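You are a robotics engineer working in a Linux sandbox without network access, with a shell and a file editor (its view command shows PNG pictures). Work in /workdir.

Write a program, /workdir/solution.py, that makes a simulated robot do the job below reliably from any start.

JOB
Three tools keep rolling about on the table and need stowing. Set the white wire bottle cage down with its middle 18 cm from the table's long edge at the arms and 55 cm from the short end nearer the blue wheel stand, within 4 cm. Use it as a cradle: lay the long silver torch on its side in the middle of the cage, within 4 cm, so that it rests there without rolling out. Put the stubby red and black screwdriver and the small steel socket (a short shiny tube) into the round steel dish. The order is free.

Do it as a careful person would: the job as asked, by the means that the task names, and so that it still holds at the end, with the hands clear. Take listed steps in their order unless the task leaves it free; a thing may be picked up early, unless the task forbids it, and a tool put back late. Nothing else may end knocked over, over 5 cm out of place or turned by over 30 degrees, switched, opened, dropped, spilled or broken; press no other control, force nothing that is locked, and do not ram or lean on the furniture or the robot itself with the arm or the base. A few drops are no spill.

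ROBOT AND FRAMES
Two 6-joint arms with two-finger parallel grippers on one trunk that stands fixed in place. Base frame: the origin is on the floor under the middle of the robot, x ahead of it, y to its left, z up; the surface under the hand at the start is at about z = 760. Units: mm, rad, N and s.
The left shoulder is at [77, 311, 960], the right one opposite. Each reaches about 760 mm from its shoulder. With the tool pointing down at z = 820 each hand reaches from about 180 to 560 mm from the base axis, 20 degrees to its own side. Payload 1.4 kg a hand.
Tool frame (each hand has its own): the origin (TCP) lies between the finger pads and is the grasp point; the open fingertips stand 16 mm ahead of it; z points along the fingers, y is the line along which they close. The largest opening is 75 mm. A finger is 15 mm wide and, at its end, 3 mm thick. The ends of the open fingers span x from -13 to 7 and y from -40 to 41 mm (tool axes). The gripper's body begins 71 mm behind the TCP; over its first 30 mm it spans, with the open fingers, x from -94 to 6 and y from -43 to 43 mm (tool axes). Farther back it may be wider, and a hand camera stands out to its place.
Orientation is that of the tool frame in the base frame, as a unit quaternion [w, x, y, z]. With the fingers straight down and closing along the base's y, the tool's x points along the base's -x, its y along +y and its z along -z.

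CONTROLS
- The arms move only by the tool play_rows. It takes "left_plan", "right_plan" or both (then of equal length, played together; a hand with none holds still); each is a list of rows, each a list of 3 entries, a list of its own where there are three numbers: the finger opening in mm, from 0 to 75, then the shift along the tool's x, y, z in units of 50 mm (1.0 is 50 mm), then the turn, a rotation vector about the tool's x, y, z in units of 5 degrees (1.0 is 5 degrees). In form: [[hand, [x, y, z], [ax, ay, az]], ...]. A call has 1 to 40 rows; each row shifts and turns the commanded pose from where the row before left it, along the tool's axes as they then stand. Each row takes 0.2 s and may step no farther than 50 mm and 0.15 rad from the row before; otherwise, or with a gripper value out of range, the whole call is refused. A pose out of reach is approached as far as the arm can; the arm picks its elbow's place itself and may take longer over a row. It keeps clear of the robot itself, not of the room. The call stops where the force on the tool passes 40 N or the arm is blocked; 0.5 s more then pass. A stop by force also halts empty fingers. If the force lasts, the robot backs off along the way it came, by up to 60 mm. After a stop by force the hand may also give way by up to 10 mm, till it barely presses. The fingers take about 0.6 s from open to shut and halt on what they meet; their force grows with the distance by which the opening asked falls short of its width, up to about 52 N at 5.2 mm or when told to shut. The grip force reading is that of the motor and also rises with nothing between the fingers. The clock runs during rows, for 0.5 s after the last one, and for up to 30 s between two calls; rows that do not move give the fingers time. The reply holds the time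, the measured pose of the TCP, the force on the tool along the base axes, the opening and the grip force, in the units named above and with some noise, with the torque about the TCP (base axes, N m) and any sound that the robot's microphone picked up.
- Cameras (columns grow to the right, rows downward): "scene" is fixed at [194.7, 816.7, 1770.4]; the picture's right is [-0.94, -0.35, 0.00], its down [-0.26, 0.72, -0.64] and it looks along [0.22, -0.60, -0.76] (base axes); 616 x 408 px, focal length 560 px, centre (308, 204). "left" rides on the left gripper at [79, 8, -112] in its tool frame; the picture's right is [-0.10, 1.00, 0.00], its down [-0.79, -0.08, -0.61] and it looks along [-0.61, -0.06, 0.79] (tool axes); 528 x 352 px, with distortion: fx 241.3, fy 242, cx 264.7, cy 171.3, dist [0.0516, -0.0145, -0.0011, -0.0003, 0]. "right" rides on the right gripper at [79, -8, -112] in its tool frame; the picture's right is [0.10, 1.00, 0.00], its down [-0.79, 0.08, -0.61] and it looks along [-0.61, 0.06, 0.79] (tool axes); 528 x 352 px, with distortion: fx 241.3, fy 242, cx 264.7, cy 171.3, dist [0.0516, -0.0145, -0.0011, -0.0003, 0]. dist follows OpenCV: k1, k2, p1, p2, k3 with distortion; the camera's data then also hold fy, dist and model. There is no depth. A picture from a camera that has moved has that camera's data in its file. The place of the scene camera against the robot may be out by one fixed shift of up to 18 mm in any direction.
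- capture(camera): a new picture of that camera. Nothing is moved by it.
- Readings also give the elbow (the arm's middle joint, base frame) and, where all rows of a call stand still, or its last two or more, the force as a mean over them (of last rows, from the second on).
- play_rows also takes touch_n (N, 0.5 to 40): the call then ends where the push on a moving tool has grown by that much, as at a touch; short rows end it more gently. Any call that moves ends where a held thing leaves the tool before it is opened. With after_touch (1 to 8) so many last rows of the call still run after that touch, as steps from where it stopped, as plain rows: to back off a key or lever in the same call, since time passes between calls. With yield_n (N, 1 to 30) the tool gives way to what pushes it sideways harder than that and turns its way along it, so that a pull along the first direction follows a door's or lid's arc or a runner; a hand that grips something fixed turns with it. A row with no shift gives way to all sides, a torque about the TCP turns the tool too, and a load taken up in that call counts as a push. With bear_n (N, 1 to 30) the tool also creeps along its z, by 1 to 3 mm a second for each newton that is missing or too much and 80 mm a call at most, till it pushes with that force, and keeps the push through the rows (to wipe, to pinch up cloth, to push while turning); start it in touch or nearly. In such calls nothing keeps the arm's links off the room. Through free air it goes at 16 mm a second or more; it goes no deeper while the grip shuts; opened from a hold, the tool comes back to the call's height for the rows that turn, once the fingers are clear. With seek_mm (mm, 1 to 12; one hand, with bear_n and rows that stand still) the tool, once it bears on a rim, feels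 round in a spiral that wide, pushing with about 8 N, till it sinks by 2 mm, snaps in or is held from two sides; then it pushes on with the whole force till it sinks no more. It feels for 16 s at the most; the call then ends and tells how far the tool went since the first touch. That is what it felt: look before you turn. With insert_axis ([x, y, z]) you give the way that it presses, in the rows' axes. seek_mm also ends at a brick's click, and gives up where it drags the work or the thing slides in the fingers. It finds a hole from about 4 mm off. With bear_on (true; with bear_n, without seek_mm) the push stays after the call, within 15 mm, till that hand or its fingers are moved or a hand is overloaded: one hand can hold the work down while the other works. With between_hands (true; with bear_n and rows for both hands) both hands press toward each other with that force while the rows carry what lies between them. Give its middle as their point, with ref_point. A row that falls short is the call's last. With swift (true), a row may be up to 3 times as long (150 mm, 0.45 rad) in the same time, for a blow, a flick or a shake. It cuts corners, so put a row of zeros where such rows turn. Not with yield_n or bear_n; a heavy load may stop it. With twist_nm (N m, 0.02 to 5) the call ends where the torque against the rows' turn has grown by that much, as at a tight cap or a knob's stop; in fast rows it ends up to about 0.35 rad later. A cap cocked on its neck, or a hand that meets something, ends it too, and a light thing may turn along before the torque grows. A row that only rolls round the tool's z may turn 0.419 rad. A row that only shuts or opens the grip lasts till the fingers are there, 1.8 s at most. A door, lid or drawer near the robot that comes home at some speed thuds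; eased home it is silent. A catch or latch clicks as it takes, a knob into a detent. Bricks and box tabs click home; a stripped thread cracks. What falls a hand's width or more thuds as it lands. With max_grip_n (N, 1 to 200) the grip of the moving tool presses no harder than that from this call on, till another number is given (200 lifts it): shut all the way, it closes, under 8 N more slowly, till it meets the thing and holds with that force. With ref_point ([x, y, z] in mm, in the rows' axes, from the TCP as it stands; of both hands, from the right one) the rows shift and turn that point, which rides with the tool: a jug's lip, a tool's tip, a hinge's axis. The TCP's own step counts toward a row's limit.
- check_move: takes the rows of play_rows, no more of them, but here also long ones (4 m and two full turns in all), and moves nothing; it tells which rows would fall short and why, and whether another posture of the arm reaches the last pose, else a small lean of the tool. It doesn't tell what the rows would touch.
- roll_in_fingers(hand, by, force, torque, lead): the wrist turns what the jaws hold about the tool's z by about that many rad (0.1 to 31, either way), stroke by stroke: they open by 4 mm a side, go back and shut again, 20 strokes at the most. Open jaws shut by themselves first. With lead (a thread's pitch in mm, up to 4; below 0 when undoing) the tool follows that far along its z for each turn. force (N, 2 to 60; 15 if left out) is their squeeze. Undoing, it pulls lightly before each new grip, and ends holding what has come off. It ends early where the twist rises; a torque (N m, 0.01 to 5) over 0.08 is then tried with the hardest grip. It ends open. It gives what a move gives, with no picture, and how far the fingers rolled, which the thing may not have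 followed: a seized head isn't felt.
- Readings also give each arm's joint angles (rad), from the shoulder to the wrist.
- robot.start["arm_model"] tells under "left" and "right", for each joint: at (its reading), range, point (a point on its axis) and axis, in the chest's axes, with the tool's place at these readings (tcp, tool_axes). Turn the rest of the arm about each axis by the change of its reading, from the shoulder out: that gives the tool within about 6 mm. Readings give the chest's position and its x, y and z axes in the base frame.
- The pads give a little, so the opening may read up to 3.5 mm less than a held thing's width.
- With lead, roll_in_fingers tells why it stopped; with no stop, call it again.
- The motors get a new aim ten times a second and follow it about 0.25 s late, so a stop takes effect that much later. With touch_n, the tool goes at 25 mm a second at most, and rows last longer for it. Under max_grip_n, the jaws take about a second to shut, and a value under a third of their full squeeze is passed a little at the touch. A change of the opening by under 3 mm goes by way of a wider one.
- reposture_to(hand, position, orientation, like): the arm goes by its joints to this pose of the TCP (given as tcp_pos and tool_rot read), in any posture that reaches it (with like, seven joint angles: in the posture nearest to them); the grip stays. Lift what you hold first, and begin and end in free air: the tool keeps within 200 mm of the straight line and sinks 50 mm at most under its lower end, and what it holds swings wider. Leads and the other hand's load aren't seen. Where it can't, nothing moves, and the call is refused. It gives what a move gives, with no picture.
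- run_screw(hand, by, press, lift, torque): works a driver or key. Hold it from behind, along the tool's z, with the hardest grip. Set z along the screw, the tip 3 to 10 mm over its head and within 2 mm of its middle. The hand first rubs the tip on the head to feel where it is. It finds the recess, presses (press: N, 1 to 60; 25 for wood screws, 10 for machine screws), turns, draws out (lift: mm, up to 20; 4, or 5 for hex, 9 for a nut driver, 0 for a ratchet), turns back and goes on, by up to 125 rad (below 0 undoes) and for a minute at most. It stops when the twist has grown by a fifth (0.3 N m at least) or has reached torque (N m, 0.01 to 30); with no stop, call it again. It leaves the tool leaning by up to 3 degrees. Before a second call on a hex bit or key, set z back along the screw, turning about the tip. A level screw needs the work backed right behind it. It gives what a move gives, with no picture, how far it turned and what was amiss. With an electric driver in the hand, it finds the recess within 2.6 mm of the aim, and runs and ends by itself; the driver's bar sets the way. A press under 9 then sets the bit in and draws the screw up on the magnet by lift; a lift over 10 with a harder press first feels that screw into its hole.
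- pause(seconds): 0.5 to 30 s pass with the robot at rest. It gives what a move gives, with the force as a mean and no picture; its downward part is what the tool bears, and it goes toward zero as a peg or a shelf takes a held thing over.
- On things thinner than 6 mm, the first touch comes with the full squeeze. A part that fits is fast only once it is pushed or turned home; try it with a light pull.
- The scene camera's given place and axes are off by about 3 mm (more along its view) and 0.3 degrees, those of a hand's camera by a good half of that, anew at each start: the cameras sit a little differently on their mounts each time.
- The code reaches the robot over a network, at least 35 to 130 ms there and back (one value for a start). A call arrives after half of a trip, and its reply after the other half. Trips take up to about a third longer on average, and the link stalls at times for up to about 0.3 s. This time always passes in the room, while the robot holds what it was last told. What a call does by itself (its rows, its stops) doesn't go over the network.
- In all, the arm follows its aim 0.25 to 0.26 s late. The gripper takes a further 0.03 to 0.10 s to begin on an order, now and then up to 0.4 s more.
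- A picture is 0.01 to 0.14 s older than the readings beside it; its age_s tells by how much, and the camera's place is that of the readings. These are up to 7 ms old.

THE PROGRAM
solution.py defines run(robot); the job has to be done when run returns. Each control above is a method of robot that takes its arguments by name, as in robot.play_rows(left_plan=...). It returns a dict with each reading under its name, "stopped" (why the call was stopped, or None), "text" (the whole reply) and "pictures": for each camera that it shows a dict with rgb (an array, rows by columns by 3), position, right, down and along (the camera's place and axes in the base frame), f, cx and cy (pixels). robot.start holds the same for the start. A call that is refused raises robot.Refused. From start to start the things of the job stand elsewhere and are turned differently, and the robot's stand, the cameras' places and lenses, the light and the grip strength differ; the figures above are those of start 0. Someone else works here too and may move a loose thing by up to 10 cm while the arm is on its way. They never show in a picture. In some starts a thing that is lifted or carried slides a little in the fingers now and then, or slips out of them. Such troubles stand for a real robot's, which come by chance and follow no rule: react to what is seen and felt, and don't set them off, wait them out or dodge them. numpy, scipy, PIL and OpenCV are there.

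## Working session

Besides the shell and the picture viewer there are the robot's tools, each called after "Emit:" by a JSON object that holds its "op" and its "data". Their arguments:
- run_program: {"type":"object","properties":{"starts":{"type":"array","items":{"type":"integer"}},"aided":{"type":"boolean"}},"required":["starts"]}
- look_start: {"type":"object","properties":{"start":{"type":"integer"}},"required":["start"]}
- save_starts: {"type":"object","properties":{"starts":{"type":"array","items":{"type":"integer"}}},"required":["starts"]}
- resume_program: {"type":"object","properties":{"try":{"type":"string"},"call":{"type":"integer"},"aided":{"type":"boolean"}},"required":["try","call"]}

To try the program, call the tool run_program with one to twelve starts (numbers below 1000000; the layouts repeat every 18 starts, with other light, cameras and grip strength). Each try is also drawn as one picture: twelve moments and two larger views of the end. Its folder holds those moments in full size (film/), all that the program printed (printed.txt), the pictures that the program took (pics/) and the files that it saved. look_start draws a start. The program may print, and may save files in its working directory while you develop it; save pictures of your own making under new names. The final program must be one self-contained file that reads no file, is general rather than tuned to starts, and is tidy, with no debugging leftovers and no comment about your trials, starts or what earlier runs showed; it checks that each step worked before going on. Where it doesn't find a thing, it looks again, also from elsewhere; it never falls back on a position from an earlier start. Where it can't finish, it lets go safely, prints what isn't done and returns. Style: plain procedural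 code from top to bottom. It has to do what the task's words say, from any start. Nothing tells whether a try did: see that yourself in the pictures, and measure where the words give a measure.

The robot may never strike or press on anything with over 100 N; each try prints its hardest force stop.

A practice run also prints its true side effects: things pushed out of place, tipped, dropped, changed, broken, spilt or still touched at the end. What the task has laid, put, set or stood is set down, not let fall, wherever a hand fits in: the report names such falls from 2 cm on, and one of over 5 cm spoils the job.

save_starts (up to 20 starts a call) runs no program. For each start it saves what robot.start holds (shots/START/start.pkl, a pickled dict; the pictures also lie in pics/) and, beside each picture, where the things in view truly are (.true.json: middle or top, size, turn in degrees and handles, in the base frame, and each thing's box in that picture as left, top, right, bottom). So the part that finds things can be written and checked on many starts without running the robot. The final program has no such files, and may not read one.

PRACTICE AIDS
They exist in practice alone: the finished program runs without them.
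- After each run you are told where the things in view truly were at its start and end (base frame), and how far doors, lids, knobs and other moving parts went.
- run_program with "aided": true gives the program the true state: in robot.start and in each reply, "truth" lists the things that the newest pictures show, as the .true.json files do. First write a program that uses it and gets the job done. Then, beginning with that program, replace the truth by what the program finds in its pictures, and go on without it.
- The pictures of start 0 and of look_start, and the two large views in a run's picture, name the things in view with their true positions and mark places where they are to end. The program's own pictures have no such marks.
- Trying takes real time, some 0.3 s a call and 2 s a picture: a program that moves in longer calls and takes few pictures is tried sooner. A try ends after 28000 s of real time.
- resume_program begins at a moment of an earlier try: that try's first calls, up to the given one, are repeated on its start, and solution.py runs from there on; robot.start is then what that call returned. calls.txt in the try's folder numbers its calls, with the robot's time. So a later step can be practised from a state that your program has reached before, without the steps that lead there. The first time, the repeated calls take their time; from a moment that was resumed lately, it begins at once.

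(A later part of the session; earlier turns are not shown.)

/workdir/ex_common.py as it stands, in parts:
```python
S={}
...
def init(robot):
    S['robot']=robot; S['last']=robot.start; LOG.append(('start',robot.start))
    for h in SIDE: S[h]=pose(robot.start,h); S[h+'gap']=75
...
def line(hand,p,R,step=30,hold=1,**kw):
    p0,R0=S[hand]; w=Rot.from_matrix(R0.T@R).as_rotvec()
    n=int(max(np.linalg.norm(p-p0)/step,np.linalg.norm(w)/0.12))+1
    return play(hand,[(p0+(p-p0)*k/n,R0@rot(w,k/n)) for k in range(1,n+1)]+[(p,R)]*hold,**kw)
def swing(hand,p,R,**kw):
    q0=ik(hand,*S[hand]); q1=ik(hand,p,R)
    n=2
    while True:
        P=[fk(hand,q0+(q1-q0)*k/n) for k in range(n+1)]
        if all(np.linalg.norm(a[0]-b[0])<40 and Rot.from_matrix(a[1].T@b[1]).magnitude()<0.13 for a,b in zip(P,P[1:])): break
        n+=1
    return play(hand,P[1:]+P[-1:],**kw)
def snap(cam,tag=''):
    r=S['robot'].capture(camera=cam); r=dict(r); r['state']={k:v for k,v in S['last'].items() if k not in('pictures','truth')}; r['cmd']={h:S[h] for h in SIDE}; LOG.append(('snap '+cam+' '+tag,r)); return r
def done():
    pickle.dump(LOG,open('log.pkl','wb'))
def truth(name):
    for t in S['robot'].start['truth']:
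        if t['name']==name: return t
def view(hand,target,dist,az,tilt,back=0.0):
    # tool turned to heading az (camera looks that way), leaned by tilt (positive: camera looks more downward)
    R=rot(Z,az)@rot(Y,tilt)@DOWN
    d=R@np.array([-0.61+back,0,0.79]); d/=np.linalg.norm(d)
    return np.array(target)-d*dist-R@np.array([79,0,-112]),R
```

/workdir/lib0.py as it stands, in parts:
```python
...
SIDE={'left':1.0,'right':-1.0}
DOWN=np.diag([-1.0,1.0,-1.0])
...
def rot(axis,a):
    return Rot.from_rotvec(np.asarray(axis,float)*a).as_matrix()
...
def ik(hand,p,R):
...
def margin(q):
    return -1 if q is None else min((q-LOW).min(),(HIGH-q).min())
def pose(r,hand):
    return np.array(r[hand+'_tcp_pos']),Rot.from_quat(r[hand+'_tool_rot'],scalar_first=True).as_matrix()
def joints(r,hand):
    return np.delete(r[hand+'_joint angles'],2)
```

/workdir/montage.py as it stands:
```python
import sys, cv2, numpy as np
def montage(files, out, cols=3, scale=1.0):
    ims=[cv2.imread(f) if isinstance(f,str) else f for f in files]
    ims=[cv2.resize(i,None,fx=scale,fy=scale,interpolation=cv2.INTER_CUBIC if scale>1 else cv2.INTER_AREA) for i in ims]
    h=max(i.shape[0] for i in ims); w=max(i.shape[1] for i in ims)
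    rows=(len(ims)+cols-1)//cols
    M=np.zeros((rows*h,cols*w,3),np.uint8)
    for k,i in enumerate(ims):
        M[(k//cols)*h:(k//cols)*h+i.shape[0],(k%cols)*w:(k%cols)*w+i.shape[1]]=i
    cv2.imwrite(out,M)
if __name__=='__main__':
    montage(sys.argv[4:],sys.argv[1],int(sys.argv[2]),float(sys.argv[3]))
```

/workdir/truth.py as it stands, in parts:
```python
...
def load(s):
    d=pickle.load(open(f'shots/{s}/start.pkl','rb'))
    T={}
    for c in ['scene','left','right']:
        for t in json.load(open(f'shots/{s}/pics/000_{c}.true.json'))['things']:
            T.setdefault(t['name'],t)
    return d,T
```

View /workdir/v/m0.png

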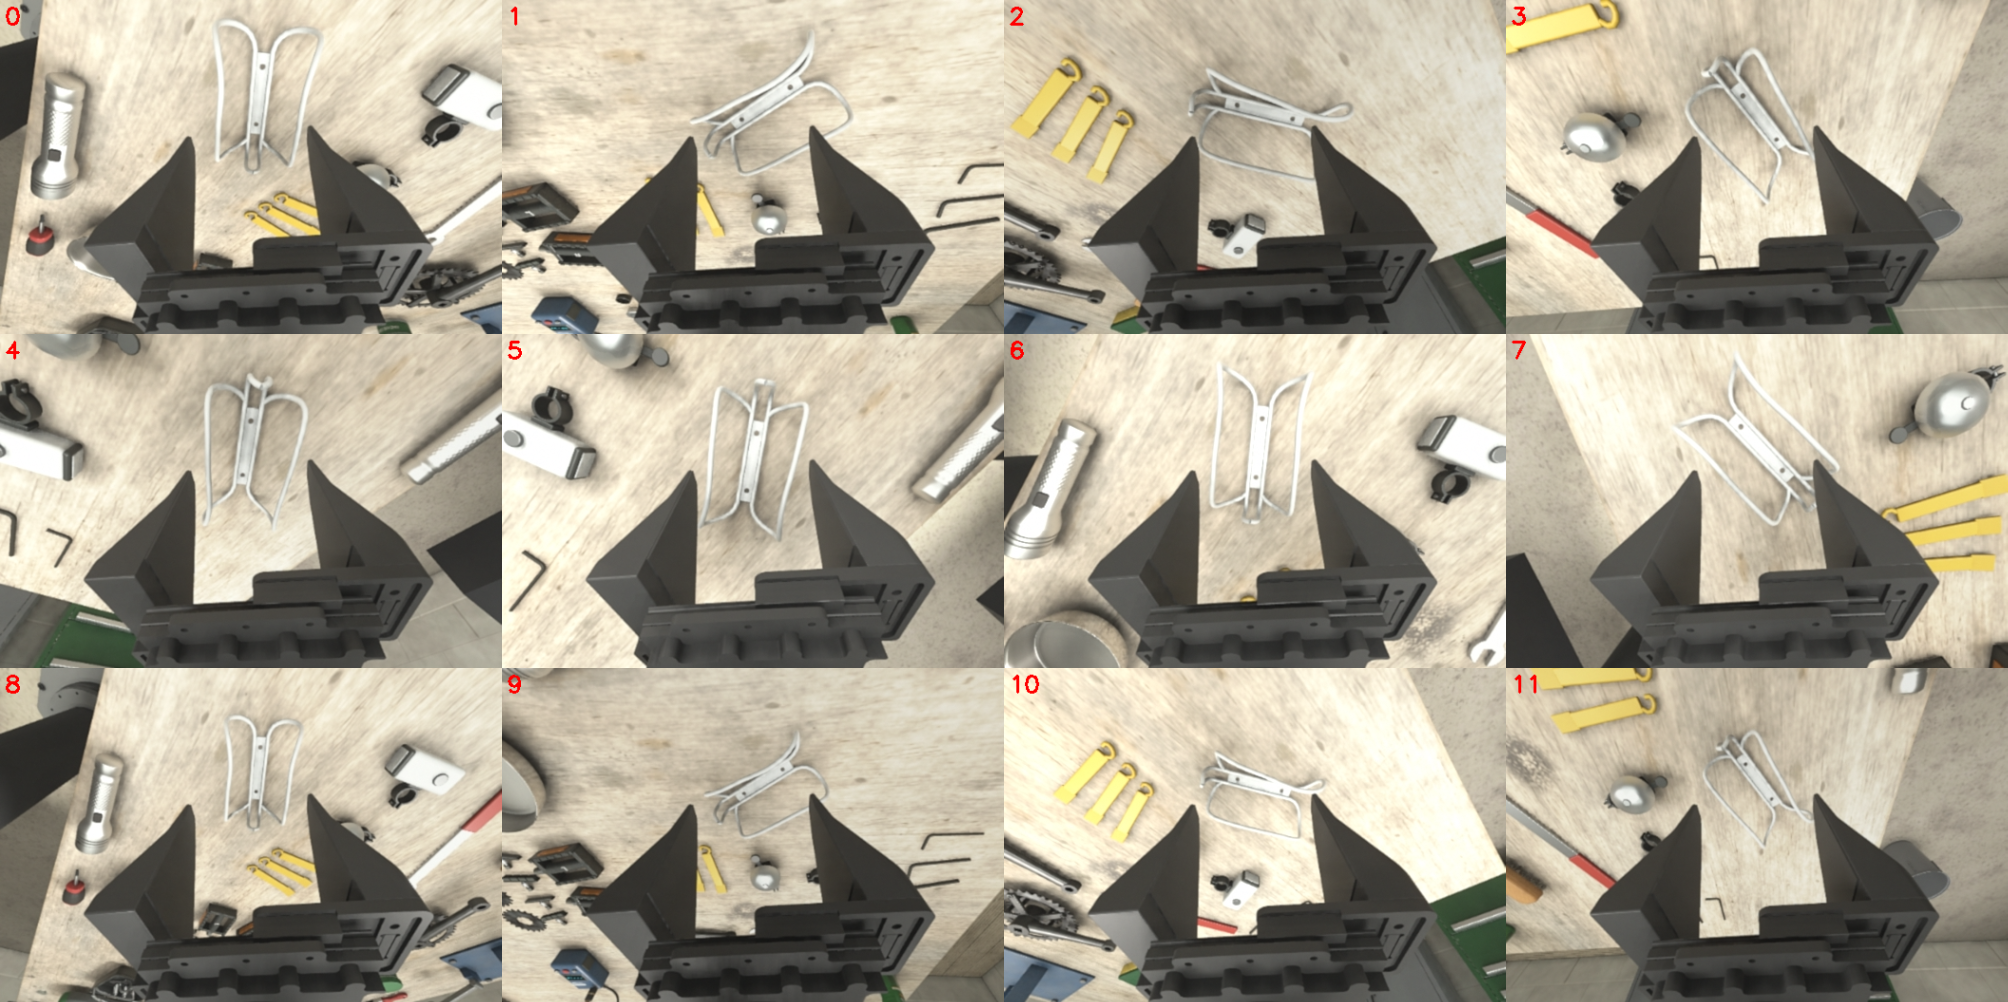

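View /workdir/v/m1.png

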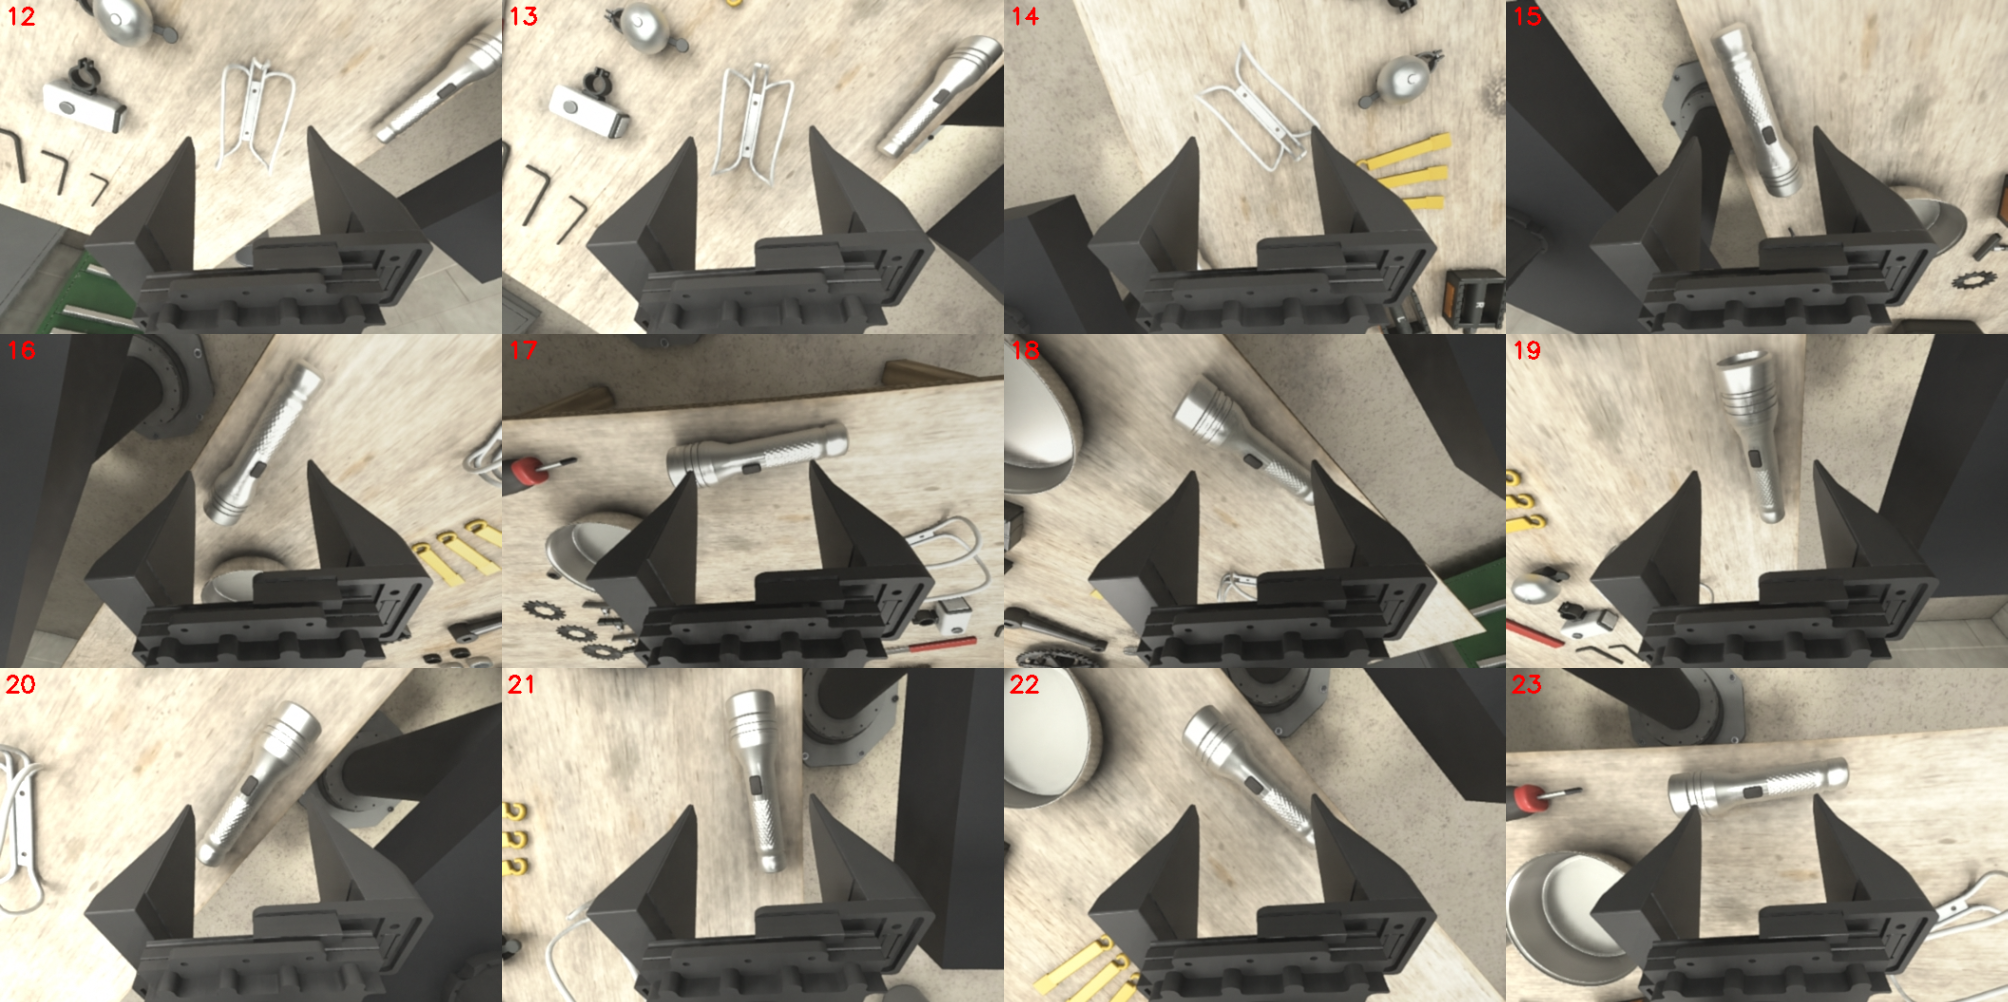

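```bash
cd /workdir; cat > cam0.py <<'E'
exec(open('/workdir/lib0.py').read())
from montage import montage
from scipy.optimize import least_squares
def camof(c):
    R=np.array([c['right'],c['down'],c['along']]).T
    u,_,vt=np.linalg.svd(R); R=u@vt
    return dict(p=np.array(c['position'],float),R=R,K=np.array([[c['f'],0,c['cx']],[0,c.get('fy',c['f']),c['cy']],[0,0,1.]]),dist=np.array(c.get('dist',[0]*5),float),rgb=c['rgb'])
def project(c,P):
    q=(np.asarray(P)-c['p'])@c['R']; z=np.maximum(q[...,2],1e-3)
    x=q[...,0]/z;y=q[...,1]/z; r=np.minimum(x*x+y*y,2.5); k1,k2,p1,p2,k3=c['dist']
    f=1+r*(k1+r*(k2+r*k3)); K=c['K']
    return np.stack([K[0,0]*(x*f+2*p1*x*y+p2*(r+2*x*x))+K[0,2],K[1,1]*(y*f+p1*(r+2*y*y)+2*p2*x*y)+K[1,2]],-1)
def rays(c,uv):
    n=cv2.undistortPoints(np.asarray(uv,float).reshape(-1,1,2),c['K'],c['dist']).reshape(-1,2)
    return np.c_[n,np.ones(len(n))]
def onplane(c,uv,z=760):
    d=rays(c,uv)@c['R'].T
    return c['p']+d*((z-c['p'][2])/d[:,2])[:,None]
def ortho(c,x0,y0,nx,ny,res,z=760,img=None):
    g=np.stack(np.broadcast_arrays(x0+res*np.arange(nx)[None,:],y0+res*np.arange(ny)[:,None],z),-1)
    uv=project(c,g).astype(np.float32)
    return cv2.remap(c['rgb'] if img is None else img,uv[...,0],uv[...,1],cv2.INTER_CUBIC)
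def handmask():
    m=np.full((352,528),255,np.uint8)
    cv2.fillPoly(m,[np.array([[200,130],[75,255],[130,352],[430,352],[470,250],[325,120],[315,240],[212,240]])],0)
    return m
E
cat > ba.py <<'E'
exec(open('/workdir/cam0.py').read())
import sys
from scipy.sparse import lil_matrix
def getviews(run):
    L=pickle.load(open(f'runs/{run}/log.pkl','rb')); V=[]
    for tag,r in L:
        if tag.startswith('snap') and tag.split()[1]!='scene':
            h=tag.split()[1]; c=camof(r['pictures'][h]); c['hand']=h; c['q']=joints(r['state'],h); c['tcp'],c['Rt']=pose(r['state'],h); c['truth']=r.get('truth'); c['tag']=tag; c['cmd']=r['cmd'][h]; c['force']=r['state'][h+'_contact_force']; V.append(c)
    return L,V
def feats(c):
    ctr=onplane(c,[[264,130]])[0]; res=1.3; n=560; x0,y0=ctr[:2]-n*res/2
    g=cv2.cvtColor(c['rgb'],cv2.COLOR_RGB2GRAY)
    o=ortho(c,x0,y0,n,n,res,img=g); m=cv2.erode(ortho(c,x0,y0,n,n,res,img=handmask()),np.ones((9,9)))
    m[cv2.erode(o,np.ones((9,9)))<90]=0
    kp,de=cv2.SIFT_create(2500,contrastThreshold=0.008,edgeThreshold=15).detectAndCompute(o,(m>250).astype(np.uint8))
    xy=np.array([k.pt for k in kp])*res+[x0,y0]
    return xy,de,rays(c,project(c,np.c_[xy,np.full(len(xy),760)]))
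def bundle(V):
    F=[feats(c) for c in V]; M=[]
    for i in range(len(V)):
        for j in range(i):
            mm=cv2.BFMatcher().knnMatch(F[i][1],F[j][1],k=2)
            g=np.array([(a.queryIdx,a.trainIdx) for a,b in mm if a.distance<0.78*b.distance])
            if len(g)<15: continue
            g=g[np.linalg.norm(F[i][0][g[:,0]]-F[j][0][g[:,1]],axis=1)<120]
            if len(g)<15: continue
            H,inl=cv2.findHomography(F[i][0][g[:,0]],F[j][0][g[:,1]],cv2.RANSAC,1.5)
            if H is None: continue
            g=g[inl.ravel()>0]
            if len(g)>=20:
                g=g[np.random.permutation(len(g))[:60]]; M.append((i,j,F[i][2][g[:,0]],F[j][2][g[:,1]]))
    def cam(x,i):
        d=x[6*i:6*i+6]; D=Rot.from_rotvec(d[3:]/200).as_matrix(); c=V[i]
        return c['tcp']+d[:3]+D@(c['p']-c['tcp']),D@c['R']
    def res(x):
        C=[cam(x,i) for i in range(len(V))]; o=[]
        def hit(i,r):
            d=r@C[i][1].T; return (C[i][0]+d*((760-C[i][0][2])/d[:,2])[:,None])[:,:2]
        for i,j,a,b in M: o.append(((hit(i,a)-hit(j,b))/np.sqrt((C[i][0][2]-760)*(C[j][0][2]-760))*250).ravel())
        return np.concatenate(o+[x*np.tile([.05,.05,.05,.005,.005,.005],len(V))])
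    n=sum(2*len(m[2]) for m in M); Sp=lil_matrix((n+6*len(V),6*len(V)),dtype=int); k=0
    for i,j,a,b in M:
        Sp[k:k+2*len(a),6*i:6*i+6]=1; Sp[k:k+2*len(a),6*j:6*j+6]=1; k+=2*len(a)
    for t in range(6*len(V)): Sp[n+t,t]=1
    from scipy.optimize._numdiff import approx_derivative, group_columns
    gr=group_columns(Sp); x=np.zeros(6*len(V))
    for it in range(12):
        r=res(x); J=approx_derivative(res,x,method='2-point',abs_step=1e-4,sparsity=(Sp,gr))
        w=np.ones(len(r)); 
        if it>3: w[:n]=1/(1+(r[:n]/1.0)**2)
        Jw=J.multiply(w[:,None]).tocsr(); x-=np.linalg.solve((J.T@Jw).toarray(),Jw.T@r)
    print('pairs',len(M),'rms',np.median(np.abs(r[:n]))*1.48)
    for i,c in enumerate(V):
        c['n']=sum(1 for m in M if i in m[:2]); c['p0'],c['R0']=c['p'],c['R']
        pR=cam(x,i); c['d']=x[6*i:6*i+3]; c['w']=x[6*i+3:6*i+6]/200; c['pR']=pR
    for c in V: c['p'],c['R']=c['pR']
    return V
if __name__=='__main__':
    L,V=getviews(sys.argv[1]); bundle(V)
    for i,c in enumerate(V):
        s=SIDE[c['hand']]; Ry=rot(Z,-s*c['q'][0])
        print(i,c['hand'][0],c['n'],'q',c['q'].round(2),'d(arm)',(Ry.T@c['d']).round(1),'w(arm)',np.degrees(Ry.T@c['w']).round(1),'w(tool)',np.degrees(c['Rt'].T@c['w']).round(1))
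    pickle.dump(V,open(f'runs/{sys.argv[1]}/views.pkl','wb'))
E
time python3 ba.py 004_start15
```

```text
pairs 302 rms 0.25326467613099657
0 l 25 q [-0.4   0.62  1.36  1.16  1.58 -1.26] d(arm) [ 2.3 -7.  -1.1] w(arm) [-1.5  1.4 -1.4] w(tool) [ 1.8 -1.   1.4]
1 l 25 q [-0.42  0.67  1.29  1.18  1.57 -0.43] d(arm) [ 1.4 -5.8  0.4] w(arm) [-1.4  1.4 -1.5] w(tool) [1.9 0.7 1.5]
2 l 21 q [-0.46  0.68  1.28  1.18  1.57  0.41] d(arm) [-0.3 -5.8  0.9] w(arm) [-1.3  1.3 -1.5] w(tool) [0.7 1.7 1.4]
3 l 21 q [-0.48  0.66  1.33  1.16  1.57  1.09] d(arm) [-1.5 -6.4  0.9] w(arm) [-1.2  1.4 -1.4] w(tool) [-0.7  1.7  1.5]
4 l 24 q [-0.48  0.62  1.4   1.14  1.57  1.86] d(arm) [-2.  -8.3  0.1] w(arm) [-1.3  1.6 -1.4] w(tool) [-1.8  0.7  1.5]
5 l 25 q [-0.75  0.57  1.61  0.95  1.13  1.61] d(arm) [-0.7 -8.   1. ] w(arm) [-1.4  2.3 -1.5] w(tool) [-2.7  1.3  0.4]
6 l 25 q [-0.18  0.95  0.94  1.48  1.95 -1.  ] d(arm) [ 2.7 -3.5 -1.2] w(arm) [-1.1  0.5 -0.9] w(tool) [ 0.5 -0.7  1.3]
7 l 21 q [-0.16  0.42  1.85  0.73  1.99 -1.92] d(arm) [ 1.5 -3.2 -3.9] w(arm) [-1.5  1.  -1.4] w(tool) [-0.2 -1.7  1.5]
8 l 24 q [-0.48  0.57  1.2   1.36  1.57 -1.35] d(arm) [ 4.1 -7.1 -1.4] w(arm) [-1.6  1.4 -1.5] w(tool) [ 1.7 -1.3  1.5]
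9 l 25 q [-0.46  0.55  1.26  1.34  1.57 -0.46] d(arm) [ 2.7 -2.2 -0.5] w(arm) [-1.4  1.4 -1.1] w(tool) [1.9 0.6 1.1]
10 l 24 q [-0.43  0.55  1.27  1.34  1.57  0.44] d(arm) [ 0.1 -1.4  0.6] w(arm) [-1.3  1.3 -1.1] w(tool) [0.6 1.7 1.1]
11 l 22 q [-0.41  0.56  1.23  1.35  1.57  1.15] d(arm) [-2.  -2.7  1.2] w(arm) [-1.2  1.3 -1.1] w(tool) [-0.7  1.6  1.1]
12 l 24 q [-0.41  0.62  1.13  1.39  1.57  1.94] d(arm) [-2.9 -5.7  0.3] w(arm) [-1.2  1.4 -1.2] w(tool) [-1.8  0.6  1.2]
13 l 25 q [-0.74  0.5   1.43  1.2   1.13  1.62] d(arm) [-0.3 -6.6  0.8] w(arm) [-1.4  2.2 -1.5] w(tool) [-2.7  1.3  0.4]
14 l 24 q [-0.16  0.34  1.67  0.99  1.99 -1.92] d(arm) [ 1.6 -3.4 -4.1] w(arm) [-1.5  1.  -1.4] w(tool) [-0.2 -1.8  1.5]
15 l 19 q [ 0.06 -0.08  2.38  0.85  1.58 -1.69] d(arm) [-4.3  5.9 -0.6] w(arm) [-0.9  1.2 -1.1] w(tool) [ 1.1 -1.   1.2]
16 l 24 q [ 0.05 -0.02  2.33  0.84  1.57 -0.83] d(arm) [-4.1  6.3  0.4] w(arm) [-1.   1.1 -1.5] w(tool) [1.4 0.  1.5]
17 l 25 q [-0.02  0.01  2.3   0.84  1.57 -0.03] d(arm) [-4.9  6.9  1.6] w(arm) [-0.9  0.9 -1.5] w(tool) [1.  0.9 1.5]
18 l 23 q [-0.09 -0.01  2.31  0.84  1.57  0.78] d(arm) [-5.5  6.4  1.9] w(arm) [-0.9  1.1 -1.5] w(tool) [-0.1  1.4  1.5]
19 l 25 q [-0.12 -0.06  2.36  0.84  1.57  1.45] d(arm) [-6.   5.1  1.9] w(arm) [-0.9  1.1 -1.5] w(tool) [-1.   1.   1.5]
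20 l 22 q [-0.62 -0.25  2.67  0.65  1.14  1.73] d(arm) [-0.7  3.7  2.3] w(arm) [-1.4  1.9 -1.6] w(tool) [-2.6  1.1  0.6]
21 l 25 q [-0.55  0.2   2.24  0.94  1.18  0.98] d(arm) [1.9 4.9 3.8] w(arm) [-1.   1.4 -1. ] w(tool) [-1.1  1.5  0.6]
22 l 18 q [-0.33  0.44  1.91  1.17  1.34  0.51] d(arm) [1.1 6.3 3.6] w(arm) [-0.7  1.2 -1. ] w(tool) [-0.5  1.4  0.8]
23 l 23 q [-0.02  0.56  1.74  1.29  1.58 -0.01] d(arm) [-2.2  6.2  2.6] w(arm) [-0.3  0.7 -0.8] w(tool) [-0.   0.7  0.8]
24 l 24 q [ 0.29  0.45  1.92  1.17  1.8  -0.53] d(arm) [-5.8  6.1  1.3] w(arm) [-0.2  0.7 -0.8] w(tool) [0.1 0.5 0.9]
25 l 21 q [ 0.54  0.12  2.35  0.86  1.98 -1.16] d(arm) [-8.7  5.6 -0.8] w(arm) [-0.2  0.6 -1. ] w(tool) [0.1 0.  1.1]
real	0m13.741s
user	0m18.201s
sys	0m0.416s
```

```bash
cd /workdir; cat > vol.py <<'E'
exec(open('/workdir/cam0.py').read())
V=pickle.load(open('runs/004_start15/views.pkl','rb'))
def neutral(c):
    im=cv2.GaussianBlur(c['rgb'].astype(np.float32),(0,0),0.8)
    w=np.log((im[...,0]+5)/(im[...,2]+5))
    bg=cv2.medianBlur(np.clip(w*400+100,0,255).astype(np.uint8),21).astype(np.float32)
    return (bg-100)/400-w
ims=[np.clip(neutral(c)*1500+60,0,255).astype(np.uint8) for c in V[:8]]
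montage([cv2.cvtColor(i,cv2.COLOR_GRAY2BGR) for i in ims],'v/m0.png',4,0.9)
c0=np.array([440,480,0]); Rc=rot(Z,np.radians(121))
g=np.stack(np.meshgrid(np.arange(-100,100),np.arange(-65,65),np.arange(755,840),indexing='ij'),-1).astype(float)
P=g@Rc.T+c0; acc=0
for c in V[:15]:
    uv=project(c,P.reshape(200,-1,3)).astype(np.float32)
    n=np.clip(neutral(c),0,0.08)*(handmask()>0)
    acc=acc+cv2.remap(n.astype(np.float32),uv[...,0],uv[...,1],cv2.INTER_LINEAR).reshape(g.shape[:3])
acc/=acc.max(); np.save('v/acc.npy',acc)
f=lambda a:cv2.cvtColor((np.clip(a-0.3,0,1)/0.7*255).astype(np.uint8),cv2.COLOR_GRAY2BGR)
montage([f(acc.max(2).T),f(acc.max(1).T[::-1]),f(acc[:100].max(0).T[::-1]),f(acc[100:].max(0).T[::-1])],'v/m1.png',2,4)
E
python3 vol.py
```

```text
(no output)
```

View /workdir/v/m0.png

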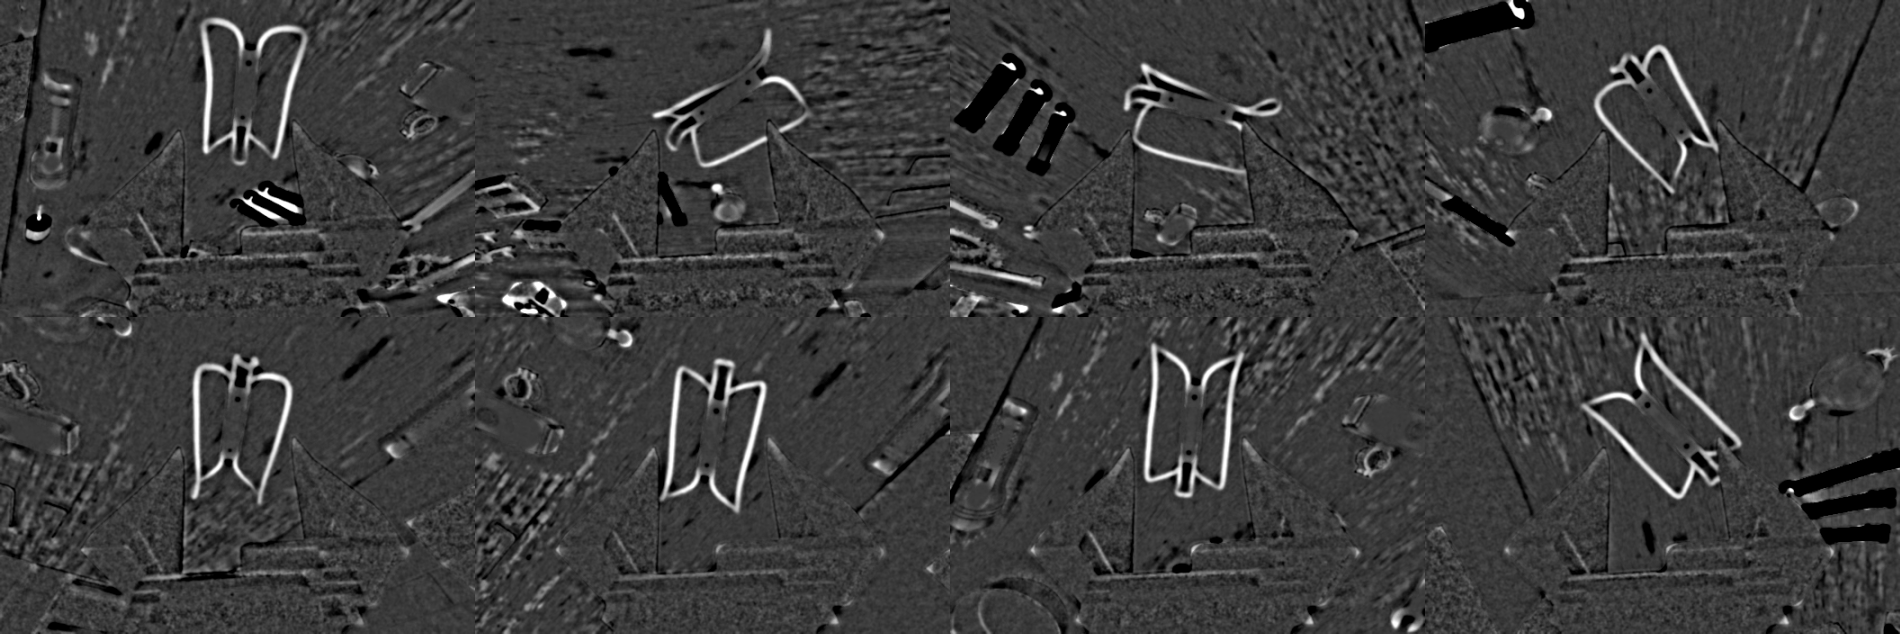

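View /workdir/v/m1.png

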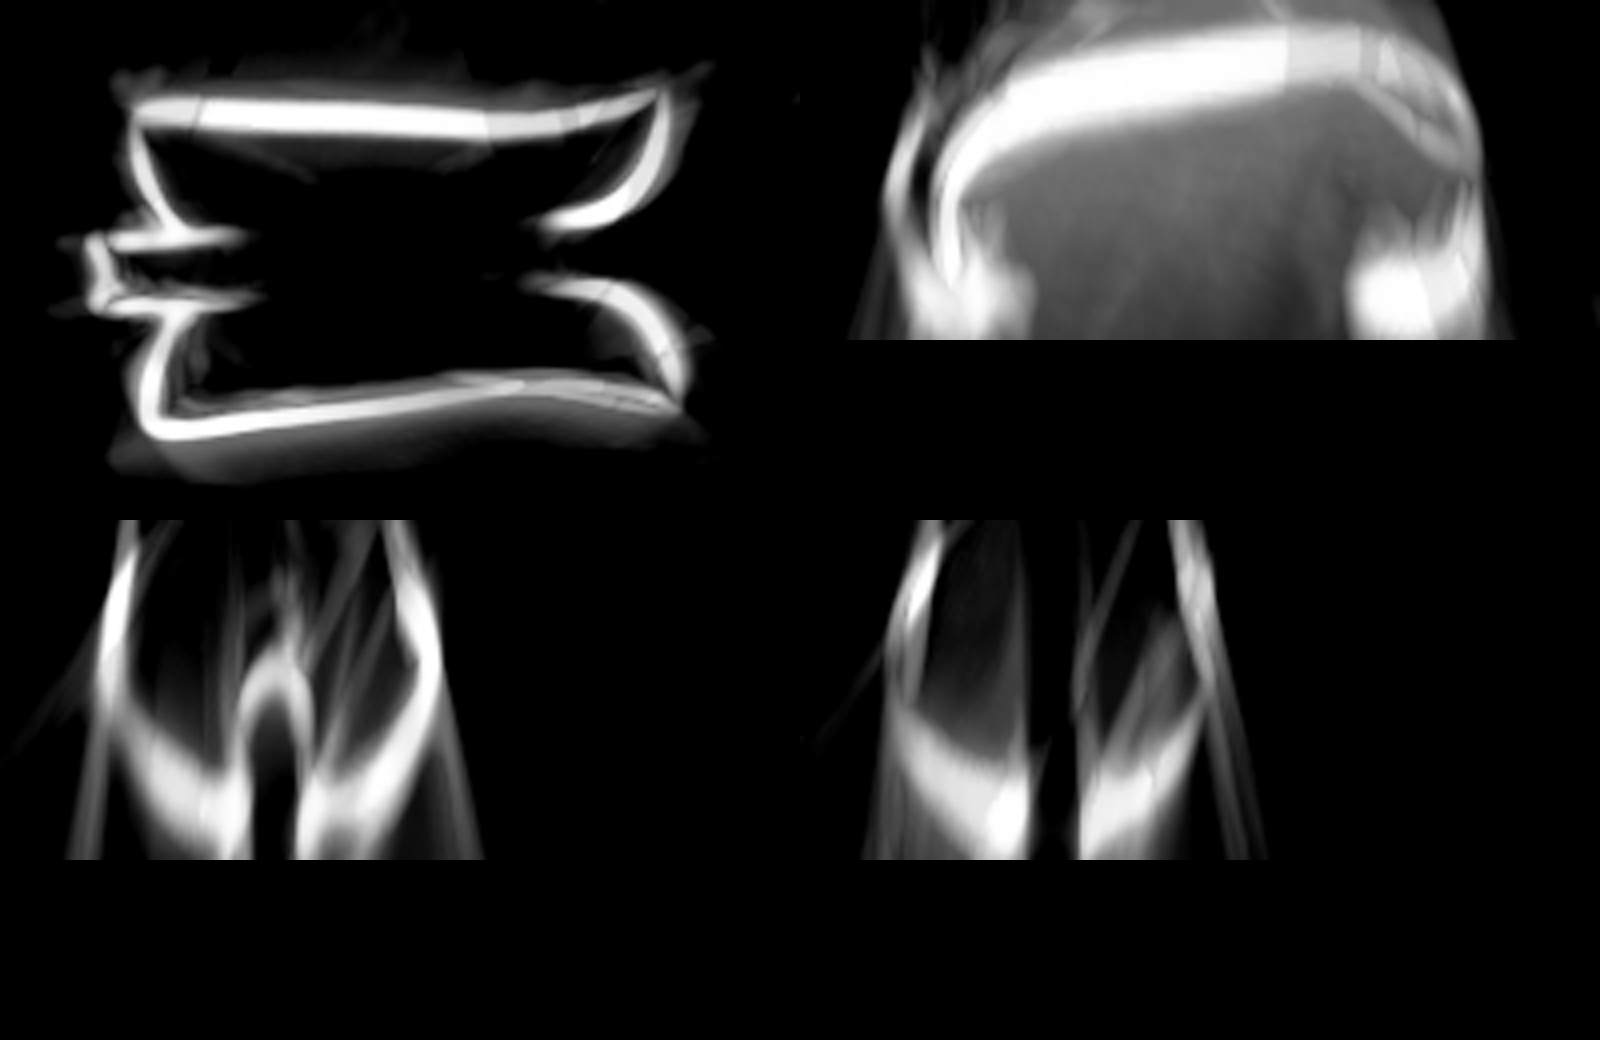

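```bash
cd /workdir; cat > ex2.py <<'E'
def run(robot):
    init(robot)
    try:
        swing('left',np.array([250,450,960.]),DOWN)
        snap('scene')
        for name,hand,dists in [('13 mm socket','right',[200]),('stubby screwdriver','right',[220]),('steel parts dish','right',[260])]:
            c=np.array(truth(name)['centre'])
            for dist in dists:
              for tilt in [0,0.45]:
                for az in np.radians([-60,0,60,120])[::(1 if tilt==0 else -1)]:
                    p,R=view(hand,c,dist,az,tilt,0.2)
                    q=ik(hand,p,R)
                    if margin(q)<0.05 or p[2]<835: print('skip',name,dist,tilt,az); continue
                    swing(hand,p,R); snap(hand,name)
        swing('right',np.array([400,-50,900.]),DOWN)
        for g in [0,20,40,75]:
            line('right',*S['right'],gap=g,hold=6); snap('right','gap %d'%g)
        line('right',*S['right'],gap=30,hold=6)
        for az,gaz in [(-90,90),(-90,0),(-90,-90),(-60,45)]:
            swing('right',np.array([400,-50,900.]),rot(Z,np.radians(gaz))@DOWN if gaz!=-90 else rot(Z,-1.2)@DOWN)
            p,R=view('left',[400,-50,950],330,np.radians(az),-0.75,0.2)
            print(p,margin(ik('left',p,R)))
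            if margin(ik('left',p,R))>0: swing('left',p,R); snap('left','grip')
            snap('scene')
    finally: done()
E
cat lib0.py ex_common.py ex2.py > solution.py; python3 - <<'E'
exec(open('lib0.py').read());exec(open('ex_common.py').read())
for az in [-90,-60]:
  for t in [-0.4,-0.6,-0.75,-0.9]:
    p,R=view('left',[400,-50,950],330,np.radians(az),t,0.2); print(p,ik('left',p,R),margin(ik('left',p,R)))
for g in [90,0,-69,45]: print(margin(ik('right',np.array([400,-50,900.]),rot(Z,np.radians(g))@DOWN)))
E
```

```text
[ 400.      87.696 1088.19 ] [ 0.505  0.645  0.478  1.816  1.223 -1.03 ] -0.28128463876966037
[ 400.     112.406 1058.079] [ 0.365  0.341  1.133  1.427  1.015 -1.137] 0.10753047126238569
[ 400.     126.733 1032.596] [ 0.265  0.252  1.398  1.253  0.853 -1.216] 0.28208737323929456
[ 400.     137.092 1005.258] [ 0.175  0.218  1.602  1.106  0.69  -1.294] 0.42923619200811713
[ 331.152   69.248 1088.19 ] [ 0.681  0.226  1.133  1.406  1.431 -0.34 ] 0.12885260269932108
[ 318.797   90.647 1058.079] [ 0.606 -0.091  1.661  1.018  1.327 -0.371] 0.5174495366675653
[ 311.633  103.055 1032.596] [ 0.541 -0.274  1.975  0.756  1.234 -0.386] 0.7788277557058223
[ 306.454  112.026 1005.258] [ 0.469 -0.418  2.258  0.49   1.129 -0.385] 0.7960200991022517
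0.263683712442053
0.23206650936297657
0.323736102489665
0.20232548846595355
```

```bash
cd /workdir; sed -i 's/\[400,-50,950\],330/[400,-50,950],380/' ex2.py; cat lib0.py ex_common.py ex2.py > solution.py
```

```text
(no output)
```

Emit:
{"op": "run_program", "data": {"starts": [0], "aided": true}}

```text
start 0: the program ran to its end; ended at 93 s after 70 calls; force stops 0; side effects: none; picture: runs/005_start0/film.png
truly, at the start (base frame, mm): bottle cage middle [722.0, 216.0, 794.0], turned 103.0 degrees; table front strip top [534.0, 18.0, 760.0], turned -135.0 degrees; torch middle [400.0, 18.0, 782.0], turned -145.0 degrees; stubby screwdriver middle [278.0, -117.0, 776.0], turned -70.0 degrees; parts dish top [472.0, -152.0, 774.0], turned -45.0 degrees; 13 mm socket middle [354.0, -214.0, 774.0], turned 31.0 degrees; steel parts dish middle [472.0, -152.0, 781.0], turned -45.0 degrees; worn brake pad middle [448.0, -367.0, 765.0], turned -145.0 degrees; left pedal middle [537.0, -283.0, 772.0], turned -123.0 degrees; left pedal spindle middle [507.0, -330.0, 772.0], turned to -0.0 degrees (shut 0.0, open 360.0); 16-tooth sprocket middle [368.0, -452.0, 761.0], turned -135.0 degrees; new brake pad middle [489.0, -409.0, 765.0], turned -136.0 degrees; right pedal spindle middle [578.0, -387.0, 772.0], turned to -0.0 degrees (shut 0.0, open 360.0); worn brake pad middle [533.0, -456.0, 765.0], turned -127.0 degrees; right pedal middle [622.0, -353.0, 772.0], turned -143.0 degrees; tyre lever middle [679.0, -167.0, 764.0], turned -51.0 degrees
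truly, at the end (base frame, mm): bottle cage middle [722.0, 216.0, 794.0], turned 103.0 degrees; table front strip top [534.0, 18.0, 760.0], turned -135.0 degrees; torch middle [400.0, 18.0, 782.0], turned -145.0 degrees; stubby screwdriver middle [278.0, -117.0, 776.0], turned -70.0 degrees; parts dish top [472.0, -152.0, 774.0], turned -45.0 degrees; 13 mm socket middle [354.0, -214.0, 774.0], turned 31.0 degrees; steel parts dish middle [472.0, -152.0, 781.0], turned -45.0 degrees; left pedal middle [537.0, -283.0, 772.0], turned -123.0 degrees; left pedal spindle middle [507.0, -330.0, 772.0], turned to -0.0 degrees (shut 0.0, open 360.0); tyre lever middle [679.0, -167.0, 764.0], turned -51.0 degrees; worn brake pad middle [448.0, -367.0, 765.0], turned -145.0 degrees; tyre lever middle [709.0, -145.0, 764.0], turned -44.0 degrees; tyre lever middle [739.0, -123.0, 764.0], turned -37.0 degrees; new brake pad middle [489.0, -409.0, 765.0], turned -136.0 degrees; bell lever middle [773.0, -41.0, 777.0], turned to -0.0 degrees (shut 0.0, open 20.0); 16-tooth sprocket middle [368.0, -452.0, 761.0], turned -135.0 degrees
truly, parts that move: left pedal spindle turns from 0 (shut) to 360 (open) degrees: -0 at the start, -0 to -0 on the way, -0 at the end; right pedal spindle turns from 0 (shut) to 360 (open) degrees: -0 at the start, -0 to -0 on the way, -0 at the end; bell lever turns from 0 (shut) to 20 (open) degrees: -0 at the start, -0 to -0 on the way, -0 at the end
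skip steel parts dish 260 0.45 1.0471975511965976
skip steel parts dish 260 0.45 0.0
skip steel parts dish 260 0.45 -1.0471975511965976
[ 400.     173.836 1049.368] 0.08729585623170055
[ 400.     173.836 1049.368] 0.08729585623170055
[ 400.     173.836 1049.368] 0.08729585623170055
[ 288.082  143.848 1049.368] 0.6243561511324152
```

```bash
cd /workdir; python3 ba.py 005_start0 | cut -c1-150; python3 - <<'E'
exec(open('cam0.py').read())
V=pickle.load(open('runs/005_start0/views.pkl','rb'))
ims=[]
for c in V:
    im=c['rgb'][:,:,::-1].copy(); cv2.putText(im,str(len(ims)),(5,25),0,0.8,(0,0,255),2); ims.append(im)
montage([ims[i] for i in [0,1,2,4,5,7,8,10,13,16,18,20]],'v/m0.png',4,0.95);montage(ims[21:],'v/m1.png',4,0.95)
E
```

```text
pairs 306 rms 0.4031803062959918
0 r 24 q [0.19 0.3  2.05 0.78 1.57 1.23] d(arm) [ 0.9  3.9 -1. ] w(arm) [-0.9  1.6 -6. ] w(tool) [ 1.8 -0.3  6. ]
1 r 24 q [0.26 0.37 1.96 0.81 1.57 0.26] d(arm) [-0.5  3.8 -0.1] w(arm) [-1.   1.7 -6.4] w(tool) [1.4 1.3 6.4]
2 r 24 q [ 0.34  0.36  1.98  0.8   1.57 -0.7 ] d(arm) [-3.1  2.3  0.1] w(arm) [-0.9  1.7 -6.3] w(tool) [-0.4  1.8  6.4]
3 r 24 q [ 0.38  0.27  2.11  0.77  1.57 -1.71] d(arm) [-4.3 -0.5 -0.6] w(arm) [-1.1  1.8 -6.4] w(tool) [-1.9  0.8  6.4]
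4 r 24 q [ 0.71  0.36  2.13  0.73  2.   -1.37] d(arm) [-2.3 -2.3  1.4] w(arm) [-1.5 -0.8 -5.8] w(tool) [-1.5  1.4  5.7]
5 r 24 q [ 0.51  0.79  1.46  1.28  1.8  -0.5 ] d(arm) [0.8 2.9 2.5] w(arm) [-3.1  0.  -5.2] w(tool) [0.1 1.7 5.9]
6 r 24 q [0.2  0.89 1.28 1.4  1.49 0.17] d(arm) [1.5 5.1 1.9] w(arm) [-3.4  1.8 -5.2] w(tool) [1.1 1.2 6.2]
7 r 24 q [-0.07  0.61  1.79  1.02  1.21  0.92] d(arm) [ 0.9  5.8 -0.6] w(arm) [-2.3  3.4 -5.3] w(tool) [1.4 0.1 6.5]
8 r 24 q [0.62 0.16 2.15 0.83 1.56 1.67] d(arm) [ 3.  -3.  -2.9] w(arm) [-1.3  1.7 -6.2] w(tool) [ 1.6 -1.5  6.2]
9 r 20 q [0.65 0.22 2.08 0.84 1.57 0.66] d(arm) [ 1.9 -1.2 -1.4] w(arm) [-1.2  1.6 -6.4] w(tool) [2.  0.5 6.4]
10 r 24 q [ 0.72  0.22  2.07  0.84  1.57 -0.32] d(arm) [-1.  -1.2 -0.3] w(arm) [-1.2  1.7 -6.4] w(tool) [0.6 2.  6.4]
11 r 24 q [ 0.77  0.19  2.12  0.83  1.57 -1.32] d(arm) [-3.2 -4.  -0.8] w(arm) [-1.3  1.8 -6.4] w(tool) [-1.4  1.6  6.4]
12 r 25 q [ 1.09  0.45  1.92  1.02  1.94 -0.97] d(arm) [-1.2 -5.2  1. ] w(arm) [-2.7 -0.4 -5.6] w(tool) [-0.8  2.1  5.8]
13 r 24 q [ 0.81  0.76  1.42  1.4   1.68 -0.22] d(arm) [ 2.3 -1.3  1.8] w(arm) [-3.6  0.9 -5.2] w(tool) [0.7 1.8 6.1]
14 r 25 q [0.49 0.71 1.52 1.32 1.37 0.44] d(arm) [-1.8 -8.6 24.4] w(arm) [ 2.3 -1.5 -5.8] w(tool) [-5.1 -0.3  4. ]
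15 r 23 q [0.26 0.31 2.13 0.84 1.14 1.26] d(arm) [ 3.7  2.4 -2.2] w(arm) [-1.9  3.8 -5.3] w(tool) [ 1.4 -0.7  6.6]
16 r 24 q [0.33 0.67 1.24 1.23 1.57 1.38] d(arm) [ 1.1 -0.9 -2.3] w(arm) [-1.   1.7 -6.4] w(tool) [ 1.9 -0.7  6.4]
17 r 23 q [0.34 0.69 1.21 1.24 1.57 0.35] d(arm) [-1.3  1.9 -1. ] w(arm) [-1.   1.7 -6.4] w(tool) [1.6 1.3 6.4]
18 r 24 q [ 0.35  0.69  1.2   1.24  1.57 -0.69] d(arm) [-4.7  1.6 -0.8] w(arm) [-0.9  1.8 -6.4] w(tool) [-0.4  2.   6.4]
19 r 26 q [ 0.35  0.69  1.23  1.23  1.57 -1.74] d(arm) [-6.  -1.5 -1.6] w(arm) [-1.   1.9 -6.4] w(tool) [-2.   0.7  6.4]
20 r 27 q [ 0.64  0.7   1.31  1.18  2.01 -1.45] d(arm) [-3.9 -1.4 -0.1] w(arm) [-1.3 -0.7 -5.7] w(tool) [-1.6  1.2  5.5]
21 r 23 q [0.58 0.77 1.06 1.3  1.57 0.57] d(arm) [ 0.4  1.  -1.7] w(arm) [-1.2  1.8 -6. ] w(tool) [2.  0.8 6. ]
22 r 23 q [0.58 0.77 1.06 1.3  1.57 0.57] d(arm) [ 0.6  0.9 -1.7] w(arm) [-1.2  1.8 -6.1] w(tool) [2.  0.9 6. ]
23 r 23 q [0.58 0.77 1.06 1.3  1.57 0.57] d(arm) [ 0.5  0.9 -1.7] w(arm) [-1.2  1.8 -6. ] w(tool) [2.  0.8 6. ]
24 r 23 q [0.58 0.77 1.06 1.3  1.57 0.57] d(arm) [ 0.2  0.7 -1.6] w(arm) [-1.2  1.8 -6.1] w(tool) [2.  0.8 6.1]
25 l 5 q [ 0.13  0.26  1.32  1.45  0.83 -1.39] d(arm) [ 0.9  0.4 -0.9] w(arm) [ 2.4 -3.9 -1.1] w(tool) [-2.3  1.9  3.7]
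26 l 6 q [ 0.13  0.26  1.31  1.45  0.83 -1.39] d(arm) [ 0.9  0.  -0.6] w(arm) [ 2.5 -3.9 -1.2] w(tool) [-2.3  1.9  3.7]
27 l 4 q [ 0.13  0.26  1.31  1.45  0.83 -1.39] d(arm) [ 0.8  0.1 -0.4] w(arm) [ 2.5 -3.9 -1.1] w(tool) [-2.3  2.   3.7]
28 l 0 q [ 0.42 -0.4   1.97  0.92  1.15 -0.48] d(arm) [0. 0. 0.] w(arm) [0. 0. 0.] w(tool) [0. 0. 0.]
```

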